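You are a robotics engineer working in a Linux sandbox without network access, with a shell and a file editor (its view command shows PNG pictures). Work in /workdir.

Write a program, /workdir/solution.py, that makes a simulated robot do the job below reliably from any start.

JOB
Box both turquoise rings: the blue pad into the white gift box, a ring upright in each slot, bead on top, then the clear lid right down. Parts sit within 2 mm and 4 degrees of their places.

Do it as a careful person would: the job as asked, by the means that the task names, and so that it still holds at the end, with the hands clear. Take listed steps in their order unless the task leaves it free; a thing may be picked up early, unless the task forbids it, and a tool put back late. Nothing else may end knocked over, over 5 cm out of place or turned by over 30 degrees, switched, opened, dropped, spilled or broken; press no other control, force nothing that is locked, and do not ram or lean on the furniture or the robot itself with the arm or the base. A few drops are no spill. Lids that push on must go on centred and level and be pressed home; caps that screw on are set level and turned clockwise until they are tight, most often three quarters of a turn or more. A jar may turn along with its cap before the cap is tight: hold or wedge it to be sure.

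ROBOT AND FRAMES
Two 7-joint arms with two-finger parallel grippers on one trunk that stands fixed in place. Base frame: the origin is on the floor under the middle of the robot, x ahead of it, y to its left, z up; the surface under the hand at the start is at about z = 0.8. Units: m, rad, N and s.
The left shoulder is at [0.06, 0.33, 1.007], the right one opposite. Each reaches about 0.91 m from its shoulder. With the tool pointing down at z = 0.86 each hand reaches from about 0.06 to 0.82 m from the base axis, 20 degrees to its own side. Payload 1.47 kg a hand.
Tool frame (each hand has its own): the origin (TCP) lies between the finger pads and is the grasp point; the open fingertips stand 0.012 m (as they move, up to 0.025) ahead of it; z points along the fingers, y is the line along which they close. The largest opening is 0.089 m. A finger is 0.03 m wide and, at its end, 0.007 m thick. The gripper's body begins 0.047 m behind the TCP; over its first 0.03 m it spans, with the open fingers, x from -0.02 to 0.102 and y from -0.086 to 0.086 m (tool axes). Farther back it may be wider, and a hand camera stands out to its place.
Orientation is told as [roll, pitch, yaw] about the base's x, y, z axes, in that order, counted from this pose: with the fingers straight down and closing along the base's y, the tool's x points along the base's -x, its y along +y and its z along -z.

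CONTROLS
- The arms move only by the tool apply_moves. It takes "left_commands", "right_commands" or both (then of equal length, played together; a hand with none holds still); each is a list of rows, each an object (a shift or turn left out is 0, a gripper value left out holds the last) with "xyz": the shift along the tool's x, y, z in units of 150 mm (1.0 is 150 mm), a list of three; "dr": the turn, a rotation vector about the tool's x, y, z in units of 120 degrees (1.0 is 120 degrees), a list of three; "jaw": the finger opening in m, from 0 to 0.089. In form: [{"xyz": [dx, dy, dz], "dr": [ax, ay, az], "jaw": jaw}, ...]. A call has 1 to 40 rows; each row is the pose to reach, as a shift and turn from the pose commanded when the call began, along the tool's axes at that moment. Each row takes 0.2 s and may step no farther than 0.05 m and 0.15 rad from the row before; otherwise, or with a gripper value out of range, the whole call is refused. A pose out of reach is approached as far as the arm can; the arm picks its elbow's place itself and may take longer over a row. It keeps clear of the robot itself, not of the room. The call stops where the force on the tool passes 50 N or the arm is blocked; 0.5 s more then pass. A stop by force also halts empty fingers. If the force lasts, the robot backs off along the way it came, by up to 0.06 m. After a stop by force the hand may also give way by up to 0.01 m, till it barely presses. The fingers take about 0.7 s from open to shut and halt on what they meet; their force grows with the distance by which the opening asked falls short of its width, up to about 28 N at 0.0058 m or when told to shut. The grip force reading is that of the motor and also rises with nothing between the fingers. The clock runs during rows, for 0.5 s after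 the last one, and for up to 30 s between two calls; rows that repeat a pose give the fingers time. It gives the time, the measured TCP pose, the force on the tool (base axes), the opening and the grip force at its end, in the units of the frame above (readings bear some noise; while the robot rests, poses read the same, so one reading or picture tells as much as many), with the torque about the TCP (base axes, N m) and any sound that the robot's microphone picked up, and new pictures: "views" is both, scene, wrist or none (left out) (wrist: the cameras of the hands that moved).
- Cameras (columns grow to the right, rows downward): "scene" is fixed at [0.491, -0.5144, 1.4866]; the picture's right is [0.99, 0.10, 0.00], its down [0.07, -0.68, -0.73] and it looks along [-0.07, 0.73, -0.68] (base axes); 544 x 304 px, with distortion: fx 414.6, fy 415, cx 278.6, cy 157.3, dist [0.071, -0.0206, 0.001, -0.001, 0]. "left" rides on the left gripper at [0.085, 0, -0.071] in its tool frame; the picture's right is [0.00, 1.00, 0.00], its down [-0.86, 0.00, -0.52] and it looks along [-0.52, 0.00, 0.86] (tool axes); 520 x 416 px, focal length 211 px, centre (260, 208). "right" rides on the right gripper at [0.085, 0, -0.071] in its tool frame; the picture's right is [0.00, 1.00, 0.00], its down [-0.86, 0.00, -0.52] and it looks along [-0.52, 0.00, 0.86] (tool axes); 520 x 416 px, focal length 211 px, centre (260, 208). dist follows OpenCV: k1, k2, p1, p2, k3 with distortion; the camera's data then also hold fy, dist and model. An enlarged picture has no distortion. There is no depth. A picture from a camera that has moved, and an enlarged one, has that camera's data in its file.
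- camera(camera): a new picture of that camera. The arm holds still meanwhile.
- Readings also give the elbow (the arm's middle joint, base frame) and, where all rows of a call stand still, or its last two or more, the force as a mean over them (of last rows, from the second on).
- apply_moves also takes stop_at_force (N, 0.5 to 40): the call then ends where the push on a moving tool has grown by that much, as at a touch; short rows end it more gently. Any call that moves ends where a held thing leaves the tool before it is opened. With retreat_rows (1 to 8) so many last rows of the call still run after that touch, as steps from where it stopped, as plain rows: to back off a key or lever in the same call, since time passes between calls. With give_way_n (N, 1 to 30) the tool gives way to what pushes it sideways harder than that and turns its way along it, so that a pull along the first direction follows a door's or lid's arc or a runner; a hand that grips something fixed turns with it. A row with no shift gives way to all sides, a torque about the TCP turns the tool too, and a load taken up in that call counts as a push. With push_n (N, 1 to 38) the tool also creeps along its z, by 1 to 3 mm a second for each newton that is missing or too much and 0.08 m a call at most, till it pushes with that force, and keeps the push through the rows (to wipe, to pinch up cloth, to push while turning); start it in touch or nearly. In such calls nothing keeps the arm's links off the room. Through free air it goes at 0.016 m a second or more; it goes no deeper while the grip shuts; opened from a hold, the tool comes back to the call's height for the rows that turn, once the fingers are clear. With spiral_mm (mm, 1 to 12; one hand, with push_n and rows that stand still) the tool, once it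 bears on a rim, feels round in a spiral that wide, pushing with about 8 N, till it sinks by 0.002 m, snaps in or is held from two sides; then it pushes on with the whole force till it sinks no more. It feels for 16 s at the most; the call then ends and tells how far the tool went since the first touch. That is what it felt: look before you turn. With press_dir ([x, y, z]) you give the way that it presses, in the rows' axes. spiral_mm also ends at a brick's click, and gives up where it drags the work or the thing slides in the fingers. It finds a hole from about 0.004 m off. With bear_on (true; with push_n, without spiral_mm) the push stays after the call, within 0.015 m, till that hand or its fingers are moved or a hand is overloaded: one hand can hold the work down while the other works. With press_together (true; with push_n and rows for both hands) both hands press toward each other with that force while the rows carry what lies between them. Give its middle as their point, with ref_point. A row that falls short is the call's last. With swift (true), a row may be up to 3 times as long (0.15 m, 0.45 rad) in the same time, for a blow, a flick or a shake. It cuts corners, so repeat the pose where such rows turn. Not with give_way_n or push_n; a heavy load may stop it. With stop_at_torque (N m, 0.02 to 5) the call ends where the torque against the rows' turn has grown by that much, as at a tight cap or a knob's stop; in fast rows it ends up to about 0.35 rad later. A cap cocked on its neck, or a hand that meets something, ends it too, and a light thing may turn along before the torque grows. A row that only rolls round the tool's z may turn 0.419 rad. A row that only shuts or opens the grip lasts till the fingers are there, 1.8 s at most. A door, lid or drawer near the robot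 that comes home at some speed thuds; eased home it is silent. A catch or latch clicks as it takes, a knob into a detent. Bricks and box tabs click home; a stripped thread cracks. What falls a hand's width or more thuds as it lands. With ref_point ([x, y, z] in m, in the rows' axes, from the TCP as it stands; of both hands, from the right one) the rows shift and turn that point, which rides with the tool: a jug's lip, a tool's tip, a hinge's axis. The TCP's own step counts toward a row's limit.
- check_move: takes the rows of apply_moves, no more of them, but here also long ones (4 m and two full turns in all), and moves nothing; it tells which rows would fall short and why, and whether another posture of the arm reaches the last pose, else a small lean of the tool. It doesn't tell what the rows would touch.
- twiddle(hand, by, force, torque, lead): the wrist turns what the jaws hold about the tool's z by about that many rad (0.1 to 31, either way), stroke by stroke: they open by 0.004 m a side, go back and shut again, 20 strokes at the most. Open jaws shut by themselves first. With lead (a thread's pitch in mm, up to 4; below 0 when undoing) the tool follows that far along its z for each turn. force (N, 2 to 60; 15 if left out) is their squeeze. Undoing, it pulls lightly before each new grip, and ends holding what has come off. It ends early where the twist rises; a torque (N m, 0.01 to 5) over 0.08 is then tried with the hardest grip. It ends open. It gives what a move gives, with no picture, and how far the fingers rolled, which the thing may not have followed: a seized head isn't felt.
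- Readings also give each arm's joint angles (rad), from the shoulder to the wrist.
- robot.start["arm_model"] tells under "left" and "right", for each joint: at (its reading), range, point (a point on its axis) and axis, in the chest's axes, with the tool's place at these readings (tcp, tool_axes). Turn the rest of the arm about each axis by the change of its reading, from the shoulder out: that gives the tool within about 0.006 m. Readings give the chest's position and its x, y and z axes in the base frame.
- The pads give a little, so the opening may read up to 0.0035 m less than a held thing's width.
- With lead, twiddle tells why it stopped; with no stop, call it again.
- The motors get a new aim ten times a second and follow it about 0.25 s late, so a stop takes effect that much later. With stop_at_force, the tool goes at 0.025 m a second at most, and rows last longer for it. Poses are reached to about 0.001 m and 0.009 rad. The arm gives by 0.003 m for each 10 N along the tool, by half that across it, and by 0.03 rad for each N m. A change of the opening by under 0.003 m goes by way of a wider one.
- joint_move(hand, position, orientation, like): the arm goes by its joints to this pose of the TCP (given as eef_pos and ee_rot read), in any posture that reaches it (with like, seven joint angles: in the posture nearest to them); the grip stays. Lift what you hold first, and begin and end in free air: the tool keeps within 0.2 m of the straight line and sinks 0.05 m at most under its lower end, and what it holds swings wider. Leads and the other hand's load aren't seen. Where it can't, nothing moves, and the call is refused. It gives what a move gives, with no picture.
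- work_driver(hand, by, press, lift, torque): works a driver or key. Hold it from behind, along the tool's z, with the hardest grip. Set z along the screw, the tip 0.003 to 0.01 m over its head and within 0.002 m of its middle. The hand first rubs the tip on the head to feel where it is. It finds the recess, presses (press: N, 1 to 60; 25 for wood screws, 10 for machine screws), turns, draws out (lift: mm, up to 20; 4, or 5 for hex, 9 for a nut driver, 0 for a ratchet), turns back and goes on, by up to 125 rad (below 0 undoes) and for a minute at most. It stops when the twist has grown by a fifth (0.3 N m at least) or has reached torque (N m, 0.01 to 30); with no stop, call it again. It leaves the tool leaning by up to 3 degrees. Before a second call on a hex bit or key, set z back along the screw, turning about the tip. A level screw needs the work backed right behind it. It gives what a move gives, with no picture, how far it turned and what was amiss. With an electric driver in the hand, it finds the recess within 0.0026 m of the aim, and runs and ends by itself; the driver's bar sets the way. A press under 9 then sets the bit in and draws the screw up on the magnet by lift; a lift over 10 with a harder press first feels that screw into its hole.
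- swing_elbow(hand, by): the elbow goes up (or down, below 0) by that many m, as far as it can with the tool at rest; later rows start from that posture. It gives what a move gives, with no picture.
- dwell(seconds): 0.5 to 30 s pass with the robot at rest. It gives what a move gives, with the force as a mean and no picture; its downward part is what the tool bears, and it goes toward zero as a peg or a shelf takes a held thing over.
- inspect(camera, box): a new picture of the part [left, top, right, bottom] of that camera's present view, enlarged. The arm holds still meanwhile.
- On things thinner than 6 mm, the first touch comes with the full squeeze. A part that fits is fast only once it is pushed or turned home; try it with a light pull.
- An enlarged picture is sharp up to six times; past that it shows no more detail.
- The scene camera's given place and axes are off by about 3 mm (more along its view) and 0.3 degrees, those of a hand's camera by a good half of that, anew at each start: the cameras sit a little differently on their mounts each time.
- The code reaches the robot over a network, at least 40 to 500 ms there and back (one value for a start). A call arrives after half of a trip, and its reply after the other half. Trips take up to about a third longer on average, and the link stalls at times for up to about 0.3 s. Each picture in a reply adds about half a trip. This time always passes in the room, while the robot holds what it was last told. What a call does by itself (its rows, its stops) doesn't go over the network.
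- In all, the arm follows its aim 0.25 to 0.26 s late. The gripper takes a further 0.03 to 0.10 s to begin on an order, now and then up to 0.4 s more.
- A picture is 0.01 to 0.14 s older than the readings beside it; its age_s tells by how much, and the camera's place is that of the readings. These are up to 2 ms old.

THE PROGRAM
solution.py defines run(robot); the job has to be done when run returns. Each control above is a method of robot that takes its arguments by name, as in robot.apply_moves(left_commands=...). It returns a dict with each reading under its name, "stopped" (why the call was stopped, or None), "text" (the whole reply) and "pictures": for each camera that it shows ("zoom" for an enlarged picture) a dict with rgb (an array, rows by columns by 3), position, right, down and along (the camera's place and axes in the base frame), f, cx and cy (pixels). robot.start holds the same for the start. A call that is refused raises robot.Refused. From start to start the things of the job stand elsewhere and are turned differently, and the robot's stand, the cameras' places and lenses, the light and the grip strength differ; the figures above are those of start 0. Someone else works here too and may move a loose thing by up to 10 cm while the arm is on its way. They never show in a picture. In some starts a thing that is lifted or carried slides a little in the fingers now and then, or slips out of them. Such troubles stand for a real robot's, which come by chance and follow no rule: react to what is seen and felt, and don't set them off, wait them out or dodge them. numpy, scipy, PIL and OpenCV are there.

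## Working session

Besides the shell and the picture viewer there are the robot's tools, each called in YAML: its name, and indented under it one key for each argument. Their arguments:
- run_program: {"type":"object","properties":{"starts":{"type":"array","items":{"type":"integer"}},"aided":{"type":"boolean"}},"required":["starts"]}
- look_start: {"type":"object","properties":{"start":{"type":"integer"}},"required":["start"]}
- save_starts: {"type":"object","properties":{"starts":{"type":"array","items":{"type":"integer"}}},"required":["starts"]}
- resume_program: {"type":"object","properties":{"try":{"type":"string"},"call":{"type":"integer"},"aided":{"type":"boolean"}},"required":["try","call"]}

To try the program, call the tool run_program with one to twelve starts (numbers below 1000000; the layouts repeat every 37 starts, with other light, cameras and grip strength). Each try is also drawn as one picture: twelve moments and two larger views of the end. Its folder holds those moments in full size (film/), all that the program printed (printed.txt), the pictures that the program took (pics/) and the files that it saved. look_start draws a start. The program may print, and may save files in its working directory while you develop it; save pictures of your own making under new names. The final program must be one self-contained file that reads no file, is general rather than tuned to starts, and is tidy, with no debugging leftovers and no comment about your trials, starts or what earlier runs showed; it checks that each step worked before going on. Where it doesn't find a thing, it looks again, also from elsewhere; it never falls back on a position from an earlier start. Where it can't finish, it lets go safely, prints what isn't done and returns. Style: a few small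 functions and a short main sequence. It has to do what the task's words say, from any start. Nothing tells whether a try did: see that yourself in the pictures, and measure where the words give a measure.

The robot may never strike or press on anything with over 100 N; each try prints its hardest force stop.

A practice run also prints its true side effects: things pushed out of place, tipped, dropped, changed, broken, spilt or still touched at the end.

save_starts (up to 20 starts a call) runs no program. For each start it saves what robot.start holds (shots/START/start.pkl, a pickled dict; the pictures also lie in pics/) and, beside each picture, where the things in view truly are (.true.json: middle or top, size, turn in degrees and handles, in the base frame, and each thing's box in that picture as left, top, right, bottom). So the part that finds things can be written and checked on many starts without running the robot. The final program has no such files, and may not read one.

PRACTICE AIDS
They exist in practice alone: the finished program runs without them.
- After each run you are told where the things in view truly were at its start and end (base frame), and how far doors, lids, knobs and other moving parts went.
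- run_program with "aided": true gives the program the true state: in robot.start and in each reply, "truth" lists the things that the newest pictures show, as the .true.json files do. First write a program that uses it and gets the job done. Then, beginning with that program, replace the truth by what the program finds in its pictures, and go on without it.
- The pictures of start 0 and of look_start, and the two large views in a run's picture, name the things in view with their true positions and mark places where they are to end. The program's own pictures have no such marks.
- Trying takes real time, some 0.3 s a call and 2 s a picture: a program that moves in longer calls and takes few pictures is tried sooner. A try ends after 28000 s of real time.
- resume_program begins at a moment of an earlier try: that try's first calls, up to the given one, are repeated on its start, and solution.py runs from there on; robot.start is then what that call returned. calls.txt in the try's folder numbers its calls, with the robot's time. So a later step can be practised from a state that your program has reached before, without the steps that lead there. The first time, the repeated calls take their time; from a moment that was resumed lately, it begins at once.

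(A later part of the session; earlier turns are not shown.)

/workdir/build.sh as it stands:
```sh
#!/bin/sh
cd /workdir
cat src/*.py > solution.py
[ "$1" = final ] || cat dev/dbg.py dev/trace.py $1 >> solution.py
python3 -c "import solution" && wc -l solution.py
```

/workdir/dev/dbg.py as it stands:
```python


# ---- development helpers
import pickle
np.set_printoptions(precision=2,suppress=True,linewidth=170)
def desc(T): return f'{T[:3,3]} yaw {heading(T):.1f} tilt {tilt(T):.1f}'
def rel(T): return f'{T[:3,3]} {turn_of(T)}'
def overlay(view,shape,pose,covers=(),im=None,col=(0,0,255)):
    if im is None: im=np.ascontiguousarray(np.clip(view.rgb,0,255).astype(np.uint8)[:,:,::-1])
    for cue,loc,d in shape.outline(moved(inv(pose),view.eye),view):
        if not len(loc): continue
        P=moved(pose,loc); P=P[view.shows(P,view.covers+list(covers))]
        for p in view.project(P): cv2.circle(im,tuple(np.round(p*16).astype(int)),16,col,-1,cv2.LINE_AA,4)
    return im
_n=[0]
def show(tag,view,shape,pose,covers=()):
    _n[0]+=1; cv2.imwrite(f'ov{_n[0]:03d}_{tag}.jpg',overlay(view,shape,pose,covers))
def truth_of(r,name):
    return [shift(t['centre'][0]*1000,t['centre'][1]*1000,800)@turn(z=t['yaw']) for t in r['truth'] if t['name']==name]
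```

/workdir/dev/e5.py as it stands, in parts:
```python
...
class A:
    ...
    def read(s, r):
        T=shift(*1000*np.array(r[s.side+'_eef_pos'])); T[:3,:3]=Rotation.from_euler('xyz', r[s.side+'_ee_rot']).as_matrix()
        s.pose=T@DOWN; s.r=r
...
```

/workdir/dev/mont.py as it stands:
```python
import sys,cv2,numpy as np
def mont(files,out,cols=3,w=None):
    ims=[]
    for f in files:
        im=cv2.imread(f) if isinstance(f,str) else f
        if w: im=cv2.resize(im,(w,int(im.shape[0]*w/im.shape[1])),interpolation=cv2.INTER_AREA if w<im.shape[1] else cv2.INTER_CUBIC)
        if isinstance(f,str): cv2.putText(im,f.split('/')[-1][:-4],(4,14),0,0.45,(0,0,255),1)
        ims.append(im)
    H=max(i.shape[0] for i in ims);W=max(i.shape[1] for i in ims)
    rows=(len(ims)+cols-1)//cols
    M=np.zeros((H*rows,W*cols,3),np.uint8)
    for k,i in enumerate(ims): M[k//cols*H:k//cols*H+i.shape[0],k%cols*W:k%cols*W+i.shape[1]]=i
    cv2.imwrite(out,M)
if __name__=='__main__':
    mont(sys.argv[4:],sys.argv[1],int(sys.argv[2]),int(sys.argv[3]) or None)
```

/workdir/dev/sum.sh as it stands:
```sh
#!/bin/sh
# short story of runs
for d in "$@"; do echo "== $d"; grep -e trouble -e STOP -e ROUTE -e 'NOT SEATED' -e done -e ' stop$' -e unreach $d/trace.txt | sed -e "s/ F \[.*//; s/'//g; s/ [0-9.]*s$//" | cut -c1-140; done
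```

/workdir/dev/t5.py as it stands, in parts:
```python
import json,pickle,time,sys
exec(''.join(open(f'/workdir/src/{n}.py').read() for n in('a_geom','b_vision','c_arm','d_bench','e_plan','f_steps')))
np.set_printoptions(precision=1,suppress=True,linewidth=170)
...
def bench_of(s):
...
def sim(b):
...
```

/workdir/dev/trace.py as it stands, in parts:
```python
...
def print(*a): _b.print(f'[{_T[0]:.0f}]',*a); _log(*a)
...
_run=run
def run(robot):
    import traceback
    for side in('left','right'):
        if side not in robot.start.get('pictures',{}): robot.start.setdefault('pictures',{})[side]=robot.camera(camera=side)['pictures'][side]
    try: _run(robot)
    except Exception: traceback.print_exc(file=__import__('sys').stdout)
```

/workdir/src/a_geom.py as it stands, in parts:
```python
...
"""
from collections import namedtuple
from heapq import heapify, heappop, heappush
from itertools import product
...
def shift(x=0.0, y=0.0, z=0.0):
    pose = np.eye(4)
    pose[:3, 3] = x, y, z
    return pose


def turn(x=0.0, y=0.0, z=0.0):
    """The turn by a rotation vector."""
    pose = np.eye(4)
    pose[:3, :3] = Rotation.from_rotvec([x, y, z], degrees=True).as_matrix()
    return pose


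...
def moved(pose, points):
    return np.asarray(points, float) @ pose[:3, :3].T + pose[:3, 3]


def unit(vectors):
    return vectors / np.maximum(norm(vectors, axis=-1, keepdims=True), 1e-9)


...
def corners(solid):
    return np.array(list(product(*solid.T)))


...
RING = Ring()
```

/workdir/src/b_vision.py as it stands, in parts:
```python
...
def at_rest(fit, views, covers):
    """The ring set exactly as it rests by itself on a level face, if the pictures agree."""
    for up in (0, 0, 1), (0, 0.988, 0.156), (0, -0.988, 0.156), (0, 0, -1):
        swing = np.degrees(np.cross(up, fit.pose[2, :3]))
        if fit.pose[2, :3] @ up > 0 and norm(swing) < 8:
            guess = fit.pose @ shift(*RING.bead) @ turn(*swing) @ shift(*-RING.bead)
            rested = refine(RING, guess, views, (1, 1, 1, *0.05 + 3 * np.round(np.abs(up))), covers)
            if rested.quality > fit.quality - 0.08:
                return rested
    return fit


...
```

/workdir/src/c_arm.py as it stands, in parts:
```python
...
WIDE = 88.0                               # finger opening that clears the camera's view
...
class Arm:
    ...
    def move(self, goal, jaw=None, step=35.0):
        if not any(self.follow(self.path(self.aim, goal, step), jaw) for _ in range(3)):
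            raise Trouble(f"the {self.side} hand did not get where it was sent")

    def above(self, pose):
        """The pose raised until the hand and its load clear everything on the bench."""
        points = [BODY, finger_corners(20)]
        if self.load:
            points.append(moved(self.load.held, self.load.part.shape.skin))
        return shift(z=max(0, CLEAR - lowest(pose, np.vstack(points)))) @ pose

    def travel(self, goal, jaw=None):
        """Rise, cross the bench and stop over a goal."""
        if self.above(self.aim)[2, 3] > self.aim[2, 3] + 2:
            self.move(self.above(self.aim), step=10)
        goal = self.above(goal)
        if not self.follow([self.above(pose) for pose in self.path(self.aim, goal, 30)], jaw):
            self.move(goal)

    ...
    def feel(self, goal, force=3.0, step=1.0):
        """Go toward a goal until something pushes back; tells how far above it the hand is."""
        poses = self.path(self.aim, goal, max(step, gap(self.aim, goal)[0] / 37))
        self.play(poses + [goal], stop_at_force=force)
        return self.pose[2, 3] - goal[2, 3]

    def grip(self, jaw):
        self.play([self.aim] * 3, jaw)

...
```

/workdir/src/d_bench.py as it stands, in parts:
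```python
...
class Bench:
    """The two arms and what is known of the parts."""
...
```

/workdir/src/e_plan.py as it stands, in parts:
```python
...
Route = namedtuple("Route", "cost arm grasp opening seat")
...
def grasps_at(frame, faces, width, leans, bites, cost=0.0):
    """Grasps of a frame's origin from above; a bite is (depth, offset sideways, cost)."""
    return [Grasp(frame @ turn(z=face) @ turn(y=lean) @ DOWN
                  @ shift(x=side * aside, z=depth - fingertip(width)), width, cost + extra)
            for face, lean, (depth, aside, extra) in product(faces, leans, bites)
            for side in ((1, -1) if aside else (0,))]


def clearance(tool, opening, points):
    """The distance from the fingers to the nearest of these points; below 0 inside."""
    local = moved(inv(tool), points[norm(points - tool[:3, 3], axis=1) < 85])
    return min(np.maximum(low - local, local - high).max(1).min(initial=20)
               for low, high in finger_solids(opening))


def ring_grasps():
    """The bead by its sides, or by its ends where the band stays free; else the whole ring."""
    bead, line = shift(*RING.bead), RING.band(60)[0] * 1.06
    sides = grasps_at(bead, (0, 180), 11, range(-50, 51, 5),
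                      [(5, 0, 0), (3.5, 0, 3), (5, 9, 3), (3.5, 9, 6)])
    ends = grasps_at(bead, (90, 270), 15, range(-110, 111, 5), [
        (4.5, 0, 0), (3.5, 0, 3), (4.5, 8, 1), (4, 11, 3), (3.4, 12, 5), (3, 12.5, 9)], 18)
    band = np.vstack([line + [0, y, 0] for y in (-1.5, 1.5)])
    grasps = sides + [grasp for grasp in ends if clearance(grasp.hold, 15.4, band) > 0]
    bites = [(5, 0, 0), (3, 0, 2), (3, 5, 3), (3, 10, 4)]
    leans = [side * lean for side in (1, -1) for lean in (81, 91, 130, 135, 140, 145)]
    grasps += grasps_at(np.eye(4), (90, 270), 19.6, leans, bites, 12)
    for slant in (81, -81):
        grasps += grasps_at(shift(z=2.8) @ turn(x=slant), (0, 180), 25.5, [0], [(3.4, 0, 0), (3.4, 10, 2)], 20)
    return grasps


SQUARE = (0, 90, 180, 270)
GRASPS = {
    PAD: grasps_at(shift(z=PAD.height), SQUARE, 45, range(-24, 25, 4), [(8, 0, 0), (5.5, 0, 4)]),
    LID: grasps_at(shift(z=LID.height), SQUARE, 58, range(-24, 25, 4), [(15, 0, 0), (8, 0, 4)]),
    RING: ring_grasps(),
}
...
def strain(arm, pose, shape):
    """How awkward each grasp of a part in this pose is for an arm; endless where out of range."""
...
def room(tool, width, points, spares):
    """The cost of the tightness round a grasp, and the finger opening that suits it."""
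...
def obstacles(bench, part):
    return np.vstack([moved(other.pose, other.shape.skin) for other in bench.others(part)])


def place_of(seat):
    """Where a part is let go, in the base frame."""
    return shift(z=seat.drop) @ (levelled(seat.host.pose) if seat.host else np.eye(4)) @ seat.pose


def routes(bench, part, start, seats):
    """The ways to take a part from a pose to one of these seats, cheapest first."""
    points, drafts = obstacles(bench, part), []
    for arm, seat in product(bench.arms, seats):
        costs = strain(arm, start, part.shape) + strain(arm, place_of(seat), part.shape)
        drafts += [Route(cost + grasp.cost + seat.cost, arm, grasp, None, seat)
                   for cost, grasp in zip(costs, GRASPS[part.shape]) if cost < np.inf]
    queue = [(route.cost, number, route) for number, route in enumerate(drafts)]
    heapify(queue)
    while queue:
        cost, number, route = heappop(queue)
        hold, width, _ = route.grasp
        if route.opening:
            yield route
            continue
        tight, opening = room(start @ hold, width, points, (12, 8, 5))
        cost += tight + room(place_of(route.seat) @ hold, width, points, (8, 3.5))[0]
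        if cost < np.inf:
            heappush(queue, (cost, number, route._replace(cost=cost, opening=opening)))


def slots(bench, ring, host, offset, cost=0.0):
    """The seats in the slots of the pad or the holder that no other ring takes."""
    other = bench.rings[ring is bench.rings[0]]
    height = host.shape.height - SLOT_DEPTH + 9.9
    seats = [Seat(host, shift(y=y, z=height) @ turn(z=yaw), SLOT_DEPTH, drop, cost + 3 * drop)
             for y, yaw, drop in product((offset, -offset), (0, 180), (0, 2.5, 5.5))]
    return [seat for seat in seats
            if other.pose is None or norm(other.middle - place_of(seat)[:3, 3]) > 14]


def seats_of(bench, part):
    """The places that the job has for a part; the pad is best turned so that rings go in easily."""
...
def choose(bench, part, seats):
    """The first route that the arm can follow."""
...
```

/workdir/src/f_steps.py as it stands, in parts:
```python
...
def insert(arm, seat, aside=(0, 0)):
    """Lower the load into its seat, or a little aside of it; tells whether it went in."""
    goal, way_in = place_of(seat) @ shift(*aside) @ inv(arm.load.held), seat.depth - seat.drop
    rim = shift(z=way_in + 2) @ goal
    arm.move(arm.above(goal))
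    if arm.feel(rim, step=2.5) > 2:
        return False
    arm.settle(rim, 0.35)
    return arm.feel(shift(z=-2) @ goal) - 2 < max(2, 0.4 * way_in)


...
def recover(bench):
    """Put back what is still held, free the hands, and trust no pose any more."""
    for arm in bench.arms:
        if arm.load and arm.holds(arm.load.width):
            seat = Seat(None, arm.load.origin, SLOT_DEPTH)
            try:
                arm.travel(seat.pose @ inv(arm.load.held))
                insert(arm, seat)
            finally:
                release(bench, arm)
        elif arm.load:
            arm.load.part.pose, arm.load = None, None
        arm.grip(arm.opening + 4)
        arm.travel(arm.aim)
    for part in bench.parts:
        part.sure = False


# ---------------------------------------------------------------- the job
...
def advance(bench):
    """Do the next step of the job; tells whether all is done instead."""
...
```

run_program:
  starts: [9,22,5,13]

```text
start 9: the program ran to its end; ended at 424 s after 199 calls; force stops 0; side effects: none; picture: runs/015_start9/film.png
truly, at the start (base frame, m): gift box middle [0.584, -0.171, 0.809], turned -68.0 degrees; slotted pad middle [0.655, -0.012, 0.81], turned 12.0 degrees; turquoise ring middle [0.424, -0.16, 0.804], turned -4.0 degrees; turquoise ring middle [0.495, -0.093, 0.82], turned -109.0 degrees; clear lid middle [0.542, -0.281, 0.817], turned 112.0 degrees; ring holder middle [0.475, -0.086, 0.809], turned -109.0 degrees; side nippers middle [0.476, -0.494, 0.806], turned 92.0 degrees; side nippers handle middle [0.514, -0.499, 0.806], turned to 25.0 degrees (shut 25.0, open 0.0); lamp shade middle [0.617, -0.593, 1.149], turned to 0.0 degrees (shut -40.0, open 40.0); drying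 cloth middle [0.551, 0.153, 0.801]
truly, at the end (base frame, m): gift box middle [0.587, -0.169, 0.809], turned -68.0 degrees; slotted pad middle [0.587, -0.17, 0.814], turned -68.0 degrees; turquoise ring middle [0.577, -0.173, 0.826], turned -68.0 degrees; turquoise ring middle [0.596, -0.166, 0.826], turned -68.0 degrees; clear lid middle [0.587, -0.169, 0.829], turned 112.0 degrees; side nippers middle [0.476, -0.494, 0.806], turned 92.0 degrees; ring holder middle [0.472, -0.086, 0.809], turned -111.0 degrees; drying cloth middle [0.551, 0.153, 0.801]; side nippers handle middle [0.514, -0.499, 0.806], turned to 25.0 degrees (shut 25.0, open 0.0); lamp shade middle [0.617, -0.593, 1.149], turned to 0.0 degrees (shut -40.0, open 40.0); round-nose pliers handle middle [0.674, -0.5, 0.806], turned to 18.3 degrees (shut 18.0, open 0.0); round-nose pliers middle [0.704, -0.474, 0.805], turned -32.0 degrees
truly, parts that move: side nippers handle turns from 25 (shut) to 0 (open) degrees: 25 at the start, 25 to 25 on the way, 25 at the end; lamp shade turns from -40 (shut) to 40 (open) degrees: 0 at the start, 0 to 0 on the way, 0 at the end; round-nose pliers handle turns from 18 (shut) to 0 (open) degrees: 18.3 at the start, 18.3 to 18.3 on the way, 18.3 at the end
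[416] done

start 22: the program ran to its end; ended at 394 s after 227 calls; force stops 0; side effects: none; picture: runs/015_start22/film.png
truly, at the start (base frame, m): gift box middle [0.676, 0.061, 0.809], turned 27.0 degrees; slotted pad middle [0.566, 0.106, 0.81], turned 40.0 degrees; turquoise ring middle [0.458, 0.037, 0.813], turned 65.0 degrees; turquoise ring middle [0.631, 0.019, 0.804], turned -177.0 degrees; clear lid middle [0.449, -0.091, 0.817], turned -64.0 degrees; drying cloth middle [0.551, 0.253, 0.801]; ring holder middle [0.552, -0.064, 0.809], turned -75.0 degrees; side nippers middle [0.476, -0.394, 0.806], turned 92.0 degrees; side nippers handle middle [0.514, -0.399, 0.806], turned to 25.0 degrees (shut 25.0, open 0.0)
truly, at the end (base frame, m): gift box middle [0.676, 0.059, 0.809], turned 24.0 degrees; slotted pad middle [0.676, 0.06, 0.814], turned 114.0 degrees; turquoise ring middle [0.685, 0.064, 0.826], turned 112.0 degrees; turquoise ring middle [0.666, 0.056, 0.826], turned -66.0 degrees; clear lid middle [0.676, 0.059, 0.829], turned 24.0 degrees; side nippers middle [0.476, -0.394, 0.806], turned 92.0 degrees; side nippers handle middle [0.514, -0.399, 0.806], turned to 25.0 degrees (shut 25.0, open 0.0); drying cloth middle [0.551, 0.253, 0.801]; ring holder middle [0.552, -0.064, 0.809], turned -75.0 degrees; round-nose pliers handle middle [0.674, -0.4, 0.806], turned to 18.3 degrees (shut 18.0, open 0.0); round-nose pliers middle [0.704, -0.374, 0.805], turned -32.0 degrees; flat-nose pliers middle [0.689, -0.482, 0.805], turned -6.0 degrees; crimping pliers handle middle [0.546, -0.618, 0.805], turned to 15.8 degrees (shut 16.0, open 0.0)
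truly, parts that move: side nippers handle turns from 25 (shut) to 0 (open) degrees: 25 at the start, 25 to 25 on the way, 25 at the end; round-nose pliers handle turns from 18 (shut) to 0 (open) degrees: 18.3 at the start, 18.3 to 18.3 on the way, 18.3 at the end; crimping pliers handle turns from 16 (shut) to 0 (open) degrees: 15.8 at the start, 15.8 to 15.8 on the way, 15.8 at the end
[383] done

start 5: the program ran to its end; ended at 1052 s after 335 calls; force stops 0; side effects: none; picture: runs/015_start5/film.png
truly, at the start (base frame, m): gift box middle [0.667, 0.033, 0.809], turned 179.0 degrees; slotted pad middle [0.452, 0.058, 0.81], turned 99.0 degrees; turquoise ring middle [0.416, -0.106, 0.813], turned -130.0 degrees; turquoise ring middle [0.513, -0.006, 0.813], turned 175.0 degrees; clear lid middle [0.449, -0.176, 0.817], turned 169.0 degrees; drying cloth middle [0.551, 0.253, 0.801]; ring holder middle [0.496, -0.027, 0.809], turned -100.0 degrees; side nippers middle [0.476, -0.394, 0.806], turned 92.0 degrees; side nippers handle middle [0.514, -0.399, 0.806], turned to 25.0 degrees (shut 25.0, open 0.0); lamp shade middle [0.617, -0.493, 1.149], turned to 0.0 degrees (shut -40.0, open 40.0)
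truly, at the end (base frame, m): gift box middle [0.622, -0.021, 0.809], turned 179.0 degrees; slotted pad middle [0.622, -0.021, 0.814], turned -1.0 degrees; turquoise ring middle [0.416, -0.106, 0.813], turned -130.0 degrees; turquoise ring middle [0.513, -0.006, 0.813], turned 175.0 degrees; clear lid middle [0.449, -0.176, 0.817], turned 169.0 degrees; side nippers middle [0.476, -0.394, 0.806], turned 92.0 degrees; side nippers handle middle [0.514, -0.399, 0.806], turned to 25.0 degrees (shut 25.0, open 0.0); drying cloth middle [0.551, 0.253, 0.801]; lamp shade middle [0.617, -0.493, 1.149], turned to 0.0 degrees (shut -40.0, open 40.0); ring holder middle [0.496, -0.027, 0.809], turned -100.0 degrees; round-nose pliers handle middle [0.674, -0.4, 0.806], turned to 18.3 degrees (shut 18.0, open 0.0); crimping pliers middle [0.548, -0.588, 0.805], turned 10.0 degrees; round-nose pliers middle [0.704, -0.374, 0.805], turned -32.0 degrees; flat-nose pliers middle [0.689, -0.482, 0.805], turned -6.0 degrees; crimping pliers handle middle [0.546, -0.618, 0.805], turned to 15.8 degrees (shut 16.0, open 0.0)
truly, parts that move: side nippers handle turns from 25 (shut) to 0 (open) degrees: 25 at the start, 25 to 25 on the way, 25 at the end; lamp shade turns from -40 (shut) to 40 (open) degrees: 0 at the start, 0 to 0 on the way, 0 at the end; round-nose pliers handle turns from 18 (shut) to 0 (open) degrees: 18.3 at the start, 18.3 to 18.3 on the way, 18.3 at the end; flat-nose pliers handle turns from 13 (shut) to 0 (open) degrees: 13.4 at the start, 13.4 to 13.4 on the way, 13.4 at the end; crimping pliers handle turns from 16 (shut) to 0 (open) degrees: 15.8 at the start, 15.8 to 15.8 on the way, 15.8 at the end
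[105] trouble: no way to take hold of the first ring
[164] trouble: no way to take hold of the first ring
[222] trouble: no way to take hold of the first ring
[275] trouble: no way to take hold of the first ring
[330] trouble: no way to take hold of the first ring
[384] trouble: no way to take hold of the first ring
[438] trouble: no way to take hold of the first ring
[497] trouble: no way to take hold of the first ring
[554] trouble: no way to take hold of the first ring
[608] trouble: no way to take hold of the first ring
[664] trouble: no way to take hold of the first ring
[722] trouble: no way to take hold of the first ring
[782] trouble: no way to take hold of the first ring
[839] trouble: no way to take hold of the first ring
[898] trouble: no way to take hold of the first ring
[952] trouble: no way to take hold of the first ring
[1012] trouble: no way to take hold of the first ring

start 13: the program ran to its end; ended at 442 s after 219 calls; force stops 0; side effects: none; picture: runs/015_start13/film.png
truly, at the start (base frame, m): gift box middle [0.711, -0.082, 0.809], turned -120.0 degrees; slotted pad middle [0.559, 0.072, 0.81], turned 56.0 degrees; turquoise ring middle [0.575, -0.076, 0.813], turned -79.0 degrees; turquoise ring middle [0.697, 0.099, 0.813], turned -76.0 degrees; clear lid middle [0.736, -0.17, 0.817], turned -177.0 degrees; side nippers middle [0.576, -0.394, 0.806], turned 92.0 degrees; side nippers handle middle [0.614, -0.399, 0.806], turned to 25.0 degrees (shut 25.0, open 0.0); ring holder middle [0.57, -0.017, 0.809], turned -90.0 degrees
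truly, at the end (base frame, m): gift box middle [0.711, -0.084, 0.809], turned -120.0 degrees; slotted pad middle [0.711, -0.084, 0.814], turned 60.0 degrees; turquoise ring middle [0.701, -0.079, 0.826], turned -120.0 degrees; turquoise ring middle [0.72, -0.089, 0.826], turned -120.0 degrees; clear lid middle [0.711, -0.083, 0.829], turned -120.0 degrees; side nippers middle [0.576, -0.394, 0.806], turned 92.0 degrees; side nippers handle middle [0.614, -0.399, 0.806], turned to 25.0 degrees (shut 25.0, open 0.0); drying cloth middle [0.651, 0.253, 0.801]; ring holder middle [0.57, -0.017, 0.809], turned -90.0 degrees
truly, parts that move: side nippers handle turns from 25 (shut) to 0 (open) degrees: 25 at the start, 25 to 25 on the way, 25 at the end; round-nose pliers handle turns from 18 (shut) to 0 (open) degrees: 18.3 at the start, 18.3 to 18.3 on the way, 18.3 at the end
[430] done
```

```bash
cd /workdir; dev/sum.sh runs/015_start9 runs/015_start22 runs/015_start13; grep -e 'fit ring' runs/015_start5/trace.txt | head -5; ls runs/015_start5/*ring.jpg | head -8
```

```text
== runs/015_start9
[59] ROUTE pad right to box cost 3.6 w 45 gc 0.0 open 53 [(tw16 ln4 st583), (tw85 ln3 st477)]
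[113] ROUTE first ring right to pad cost 0.8 w 11 gc 0.0 open 19 [(tw136 ln0 st428), (tw85 ln0 st490)]
[159]    feel [0.21 0.48 2.7 ]
[188]   unreachable left [(tw138 ln51 st403), (tw67 ln30 st601)]
[188]   unreachable left [(tw138 ln46 st410), (tw67 ln35 st596)]
[188] ROUTE second ring left to ring holder cost 86.9 w 15 gc 27 open 23 [(tw138 ln51 st402), (tw27 ln30 st376)]
[236]    feel [ 0.08 -0.81  6.88]
[258]    feel [-0.04  0.21  7.03]
[272]    feel [-0.26  1.23  2.76]
[288] ROUTE second ring right to pad cost 17.0 w 11 gc 0.0 open 19 [(tw142 ln0 st400), (tw85 ln0 st471)]
[328]    feel [-0.3   0.93  2.89]
[358] ROUTE lid right to box cost 0.7 w 58 gc 0.0 open 66 [(tw73 ln0 st418), (tw85 ln0 st480)]
[402]    feel [ 0.22 -0.19  1.76]
[405]    feel [0.2 0.3 4.7]
[416] done
== runs/015_start22
[57] ROUTE pad left to box cost 6.1 w 45 gc 0.0 open 53 [(tw63 ln3 st491), (tw140 ln3 st587)]
[107] ROUTE first ring right to pad cost 49.7 w 15 gc 23 open 23 [(tw117 ln51 st523), (tw5 ln30 st509)]
[157] ROUTE second ring left to pad cost 19.0 w 11 gc 0.0 open 19 [(tw100 ln4 st422), (tw138 ln4 st593)]
[190]    feel [-0.36 -0.1   3.32]
[206] NOT SEATED second ring [0.65 0.04 0.46] [10.24 -7.12 -0.38]
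[206] ROUTE second ring left to pad cost 31.0 w 15 gc 19 open 23 [(tw46 ln16 st594), (tw48 ln25 st542)]
[232]    feel [-0.22 -0.25 15.33]
[249]    feel [ 1.02  0.02 15.44]
[259]    feel [ 0.01  0.21 15.41]
[278]    feel [ 0.27 -0.37 15.39]
[290]    feel [ 0.08 -0.33 15.15]
[307]    feel [-0.39  0.55  4.42]
[340] ROUTE lid left to box cost 3.6 w 58 gc 0.0 open 66 [(tw73 ln3 st506), (tw140 ln4 st590)]
[372]    feel [0.08 0.2  2.  ]
[383] done
== runs/015_start13
[123] ROUTE pad right to box cost 16.0 w 45 gc 0.0 open 53 [(tw158 ln8 st580), (tw140 ln8 st597)]
[172] ROUTE first ring right to pad cost 4.7 w 11 gc 0.0 open 19 [(tw105 ln10 st492), (tw140 ln10 st584)]
[226]    feel [ 0.53 -0.36 12.34]
[242]    feel [ 0.27 -0.21 11.63]
[281]   unreachable right [(tw20 ln29 st583), (tw49 ln30 st556)]
[292] ROUTE second ring left to pad cost 34.0 w 15 gc 19 open 23 [(tw213 ln29 st506), (tw183 ln30 st588)]
[340]    feel [ 0.07 -1.21  3.14]
[381] ROUTE lid right to box cost 6.7 w 58 gc 0.0 open 66 [(tw190 ln11 st573), (tw140 ln12 st586)]
[430] done
[23]   fit ring [514.19  -4.99 810.08] yaw 173.9 tilt 20.0 [511.23  -8.21 822.11] q 0.87 1.6s
[30]   fit ring [ 416.52 -105.77  810.09] yaw 48.5 tilt 0.0 [ 416.51 -105.77  822.89] q 0.93 1.9s
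[157]   fit ring [513.87  -4.86 810.5 ] yaw -4.7 tilt 20.3 [511.17  -8.38 822.5 ] q 0.95 1.7s
[214]   fit ring [513.97  -4.94 810.35] yaw 175.2 tilt 20.5 [511.14  -8.4  822.34] q 0.97 1.7s
[268]   fit ring [513.93  -4.95 810.46] yaw 176.0 tilt 19.9 [511.21  -8.37 822.49] q 0.98 1.2s
runs/015_start5/ov005_ring.jpg
runs/015_start5/ov006_ring.jpg
runs/015_start5/ov007_ring.jpg
runs/015_start5/ov008_ring.jpg
runs/015_start5/ov022_ring.jpg
runs/015_start5/ov023_ring.jpg
runs/015_start5/ov027_ring.jpg
runs/015_start5/ov028_ring.jpg
```

```bash
cd /workdir && sed -n '/ROUTE first/,/ROUTE second/p' runs/015_start13/trace.txt | cut -c1-120; ls runs/015_start13/*held* runs/015_start13/*hover* | tr '\n' ' '; python3 dev/mont.py view/a.png 3 520 runs/015_start5/ov005_ring.jpg runs/015_start5/ov006_ring.jpg $(ls runs/015_start13/*hover* | head -1) $(ls runs/015_start13/*held* | sed -n '2p;4p') $(ls runs/015_start22/*held* | sed -n '3p')
```

```text
[172] ROUTE first ring right to pad cost 4.7 w 11 gc 0.0 open 19 ['(tw105 ln10 st492)', '(tw140 ln10 st584)'] 0.1s
[186]    feel [0.68 2.11 0.75] F [ 0.2 -0.1 -0.1] 
[188]    feel [1.58 1.91 0.55] F [-0.6  0.   0.4] 
[201]    settle [-0.02  0.01 -1.45] 0.13
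[202]  took first ring 10.6
[209]   in hand [ 0.21  0.09 -0.14] [0.03 0.04 0.02] q 0.96 open 10.6
[209]   fit pad [710.72 -82.68 803.48] yaw 60.3 tilt 0.6 q 1.0 1 0.1s
[214]    feel [-1.17 -1.06  0.04] F [ 0.8  0.2 -0.4] 
[224]    settle [ 0.43 -0.16 -0.36] 0.25
[226]    feel [ 0.53 -0.36 12.34] F [0.4 0.4 1.6] stop
[229]   in hand [-0.19 -0.22  0.09] [-0.18 -0.06 -0.05] q 0.78 open 10.6
[229]   fit pad [710.12 -82.44 804.58] yaw 60.4 tilt 0.1 q 0.95 1 0.9s
[235]    feel [ 1.17 -0.11  0.53] F [0.4 0.8 0.2] 
[240]    settle [0.07 0.29 0.23] 0.24
[242]    feel [ 0.27 -0.21 11.63] F [ 1.2 -0.1  0.6] stop
[246]   in hand [-1.07  2.16 -0.54] [ 7.87  3.11 -3.07] q 0.92 open 10.6
[246]   fit pad [710.2  -82.93 804.26] yaw 60.2 tilt 0.2 q 0.91 1 0.1s
[252]    feel [0.76 0.79 0.69] F [ 0.3 -0.2  0.1] 
[267]    settle [0.26 0.09 0.29] 0.24
[271]    feel [ 0.06 -1.31  0.79] F [-0.4  0.1  1.2] 
[281]   fit pad [710.62 -82.55 803.43] yaw 60.8 tilt 0.5 q 0.98 2 0.2s
[281]   fit ring [698.34 -76.71 822.3 ] yaw 62.2 tilt 12.8 [701.13 -77.25 834.79] q 0.89 1.6s
[281] SEATED first ring [-0.01  0.42  0.26] [12.2   3.86  1.03]
[281]   unreachable right ['(tw20 ln29 st583)', '(tw49 ln30 st556)']
[292] ROUTE second ring left to pad cost 34.0 w 15 gc 19 open 23 ['(tw213 ln29 st506)', '(tw183 ln30 st588)'] 0.1s
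runs/015_start13/ov015_held.jpg runs/015_start13/ov019_hover.jpg runs/015_start13/ov020_held.jpg runs/015_start13/ov022_held.jpg runs/015_start13/ov024_held.jpg runs/015_start13/ov029_hover.jpg runs/015_start13/ov030_held.jpg runs/015_start13/ov040_held.jpg 
```

View /workdir/view/a.png

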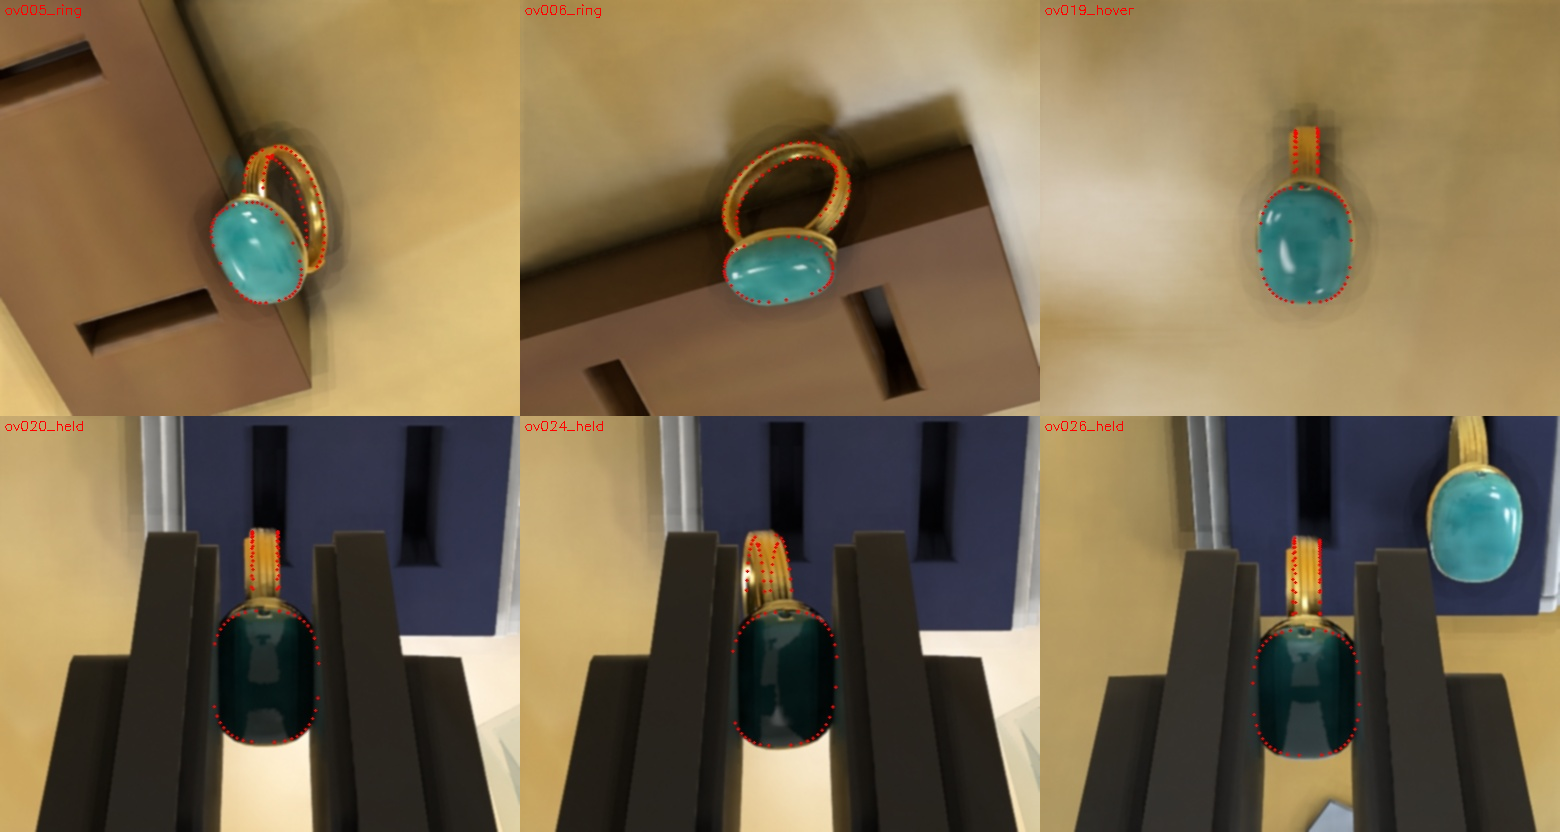

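```bash
cd /workdir && python3 - <<'E'
def sub(f,a,b):
    s=open(f).read(); assert s.count(a)==1,(f,a,s.count(a)); open(f,'w').write(s.replace(a,b))
A,B,C,D,P,F=[f'src/{n}.py' for n in('a_geom','b_vision','c_arm','d_bench','e_plan','f_steps')]
sub(B,'norm(swing) < 8:','norm(swing) < 15:')
s=open(P).read()
i,j=s.index('def ring_grasps'),s.index('SQUARE =')
s=s[:i]+'''def ring_grasps():
    """The bead by its sides, or by its ends where the band stays free; else the whole ring."""
    bead = shift(*RING.bead)
    grasps = grasps_at(bead, (0, 180), 11, range(-50, 51, 5),
                       [(5, 0, 0), (3.5, 0, 3), (5, 9, 3), (3.5, 9, 6)])
    ends = grasps_at(bead, (90, 270), 15, range(-110, 111, 5), [
        (4.5, 0, 0), (3.5, 0, 3), (4.5, 8, 1), (4, 11, 3), (3.4, 12, 5), (3, 12.5, 9)], 18)
    for skew in (-10, 0, 10):
        ends += grasps_at(bead @ turn(y=skew), (90, 270), 15, range(-40, 41, 10),
                          [(3, 0, 0), (2, 0, 15)], 30 + abs(skew))
    band = np.vstack([RING.band(60)[0] * 1.06 + [0, y, 0] for y in (-1.5, 1.5)])
    grasps += [grasp for grasp in ends if clearance(grasp.hold, 15.4, band) > 0]
    leans = [side * lean for side in (1, -1) for lean in (81, 91, 130, 135, 140, 145, 180)]
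    grasps += grasps_at(np.eye(4), (90, 270), 19.6, leans,
                        [(5, 0, 0), (3, 0, 2), (3, 5, 3), (3, 10, 4)], 12)
    for slant, skew in product((81, -81), (-15, 0, 15)):
        grasps += grasps_at(shift(z=2.8) @ turn(x=slant) @ turn(z=skew), (0, 180), 25.5, [0],
                            [(3.4, 0, 0), (3.4, 10, 2)], 20 + abs(skew))
    return grasps


'''+s[j:]
open(P,'w').write(s)
E
cat > dev/t8.py <<'E'
exec(open('/workdir/dev/t5.py').read().split("if __name__")[0])
b=bench_of(5); b.pad.pose=b.box.pose@shift(z=3.8); r=b.rings[1] if b.rings[1].pose[0,3]>500 else b.rings[0]
z=unit(np.array([511.17-513.9,-8.38+4.93,12.0])); x=np.array([np.cos(np.radians(175.2)),np.sin(np.radians(175.2)),0]); x[2]=-(x@z)/z[2]; x=unit(x)
r.pose=shift(513.9,-4.93,810.4); r.pose[:3,:3]=np.c_[x,np.cross(z,x),z]
print(len(GRASPS[RING]),sim(b))
rng=np.random.default_rng(1); bad=0
for n in range(40):
    b=bench_of(int(rng.choice([0,1,3,10,19,25]))); b.pad.pose=b.box.pose@shift(z=3.8); r=b.rings[1]
    if n%2: b.rings[0].pose=place_of(seats_of(b,b.rings[0])[0])
    rest=[shift(z=3.5)@turn(x=81),shift(z=15.4)@turn(x=180)][n%4==3]; pts=obstacles(b,r)
    a=rng.uniform(0,360); yaw=rng.uniform(0,360); g=rng.uniform(0,8)
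    for d in np.arange(30,70,.5):
        r.pose=b.box.pose@turn(z=a)@shift(d,0,-.3)@turn(z=yaw)@rest
        loc=moved(inv(b.box.pose),moved(r.pose,np.vstack([RING.band(30)[0]*1.06,corners(RING.solids[1])])))
        if abs(loc[:,:2]).max(1).min()>29.1+g: break
    try: ro=choose(b,r,seats_of(b,r)); print('w%.0f'%ro.grasp.width,end=' ',flush=True)
    except Trouble: print('FAIL(%s g%.0f yaw%.0f)'%('flip' if n%4==3 else 'lie',g,(a+yaw)%90),end=' ',flush=True)
E
python3 dev/t8.py
```

```text
1072 fir>pad:lw11c3l5/5 sec>rin:rw15c70l4/22 sec>pad:lw11c19l5/5 lid>box:lw58c4l4/4
FAIL(lie g8 yaw34) w26 w15 FAIL(flip g6 yaw42) w15 w15 w26 FAIL(flip g2 yaw6) w26 w20 w26 FAIL(flip g7 yaw73) w20 w20 w20 FAIL(flip g1 yaw88) w20 w26 w15 w20 FAIL(lie g3 yaw46) w15 w26 FAIL(flip g2 yaw5) FAIL(lie g1 yaw50) w15 w26 FAIL(flip g5 yaw10) FAIL(lie g3 yaw46) FAIL(lie g6 yaw90) w20 FAIL(flip g1 yaw0) w20 w26 w20 FAIL(flip g3 yaw23) w15 w26 
Still running in the background as job /tmp/bash_jobs.1000/2b18e67dc5cb (pid 1320).
```

```bash
cd /workdir && kill -- -$(cat /tmp/bash_jobs.1000/2b18e67dc5cb/pid); python3 - <<'E'
def sub(f,a,b):
    s=open(f).read(); assert s.count(a)==1,(f,a,s.count(a)); open(f,'w').write(s.replace(a,b))
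A,B,C,D,P,F=[f'src/{n}.py' for n in('a_geom','b_vision','c_arm','d_bench','e_plan','f_steps')]
s=open(P).read()
i,j=s.index('def routes'),s.index('def slots')
s=s[:i]+'''def routes(bench, part, start, seats):
    """The ways to take a part from a pose to one of these seats, cheapest first."""
    points, grasps, queue = obstacles(bench, part), GRASPS[part.shape], []
    pick = cache(lambda k: room(start @ grasps[k].hold, grasps[k].width, points, (12, 8, 5)))
    for a, arm in enumerate(bench.arms):
        first = strain(arm, start, part.shape)
        for s, seat in enumerate(seats):
            costs = first + strain(arm, place_of(seat), part.shape) + seat.cost
            queue += [(costs[k] + grasps[k].cost, False, a, s, k) for k in np.flatnonzero(costs < np.inf)]
    heapify(queue)
    while queue:
        cost, whole, a, s, k = heappop(queue)    # whole: the cost includes the fingers' room
        tight, opening = pick(k)
        if whole:
            yield Route(cost, bench.arms[a], grasps[k], opening, seats[s])
        elif opening:
            tight += room(place_of(seats[s]) @ grasps[k].hold, grasps[k].width, points, (8, 3.5))[0]
            if tight < np.inf:
                heappush(queue, (cost + tight, True, a, s, k))


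'''+s[j:]
open(P,'w').write(s)
sub(A,'from heapq','from functools import cache\nfrom heapq')
sub(F,'''    return arm.feel(shift(z=-2) @ goal) - 2 < max(2, 0.4 * way_in)
''','''    return any(arm.feel(shift(z=-2) @ goal, force) - 2 < max(2, 0.4 * way_in) for force in (3, 6))
''')
s=open(F).read()
i=s.index('def run(robot)')
s=s[:i]+'''def finish(bench):
    """Leave the hands empty and clear of the bench."""
    recover(bench)
    for arm in bench.arms:
        arm.travel(arm.rest, WIDE)


def run(robot):
    bench, troubles, troubled = Bench(robot), Counter(), False
    for _ in range(24):
        try:
            if troubled:
                recover(bench)
            troubled = False
            if advance(bench):
                break
        except (Trouble, robot.Refused) as trouble:
            print("Trouble:", trouble)
            troubles[str(trouble)] += 1
            troubled = True
            if troubles[str(trouble)] > 3:
                break
    try:
        finish(bench)
    except (Trouble, robot.Refused) as trouble:
        print("The hands may not be clear:", trouble)
    undone = [part.name for part in (bench.pad, *bench.rings, bench.lid) if not part.placed]
    print("Not in place: " + ", ".join(undone) if undone else "Both rings are boxed.")
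'''
open(F,'w').write(s)
sub(A,'import namedtuple','import Counter, namedtuple')
sub(F,'''        arm.grip(arm.opening + 4)
        arm.travel(arm.aim)
''','''        if arm.above(arm.aim)[2, 3] > arm.aim[2, 3] + 2:
            arm.grip(arm.opening + 4)
            arm.move(arm.above(arm.aim), step=6)
''')
sub(F,'''    for part in bench.parts:
        part.sure = False
''','''    for part in bench.parts:
        part.sure = False
    bench.rings.reverse()    # one may be in the way of the other
''')
E
sed -i 's/-e trouble/-e Trouble/; s/-e done/-e boxed -e "Not in"/' dev/sum.sh; ./build.sh
```

```text
1333 solution.py
```

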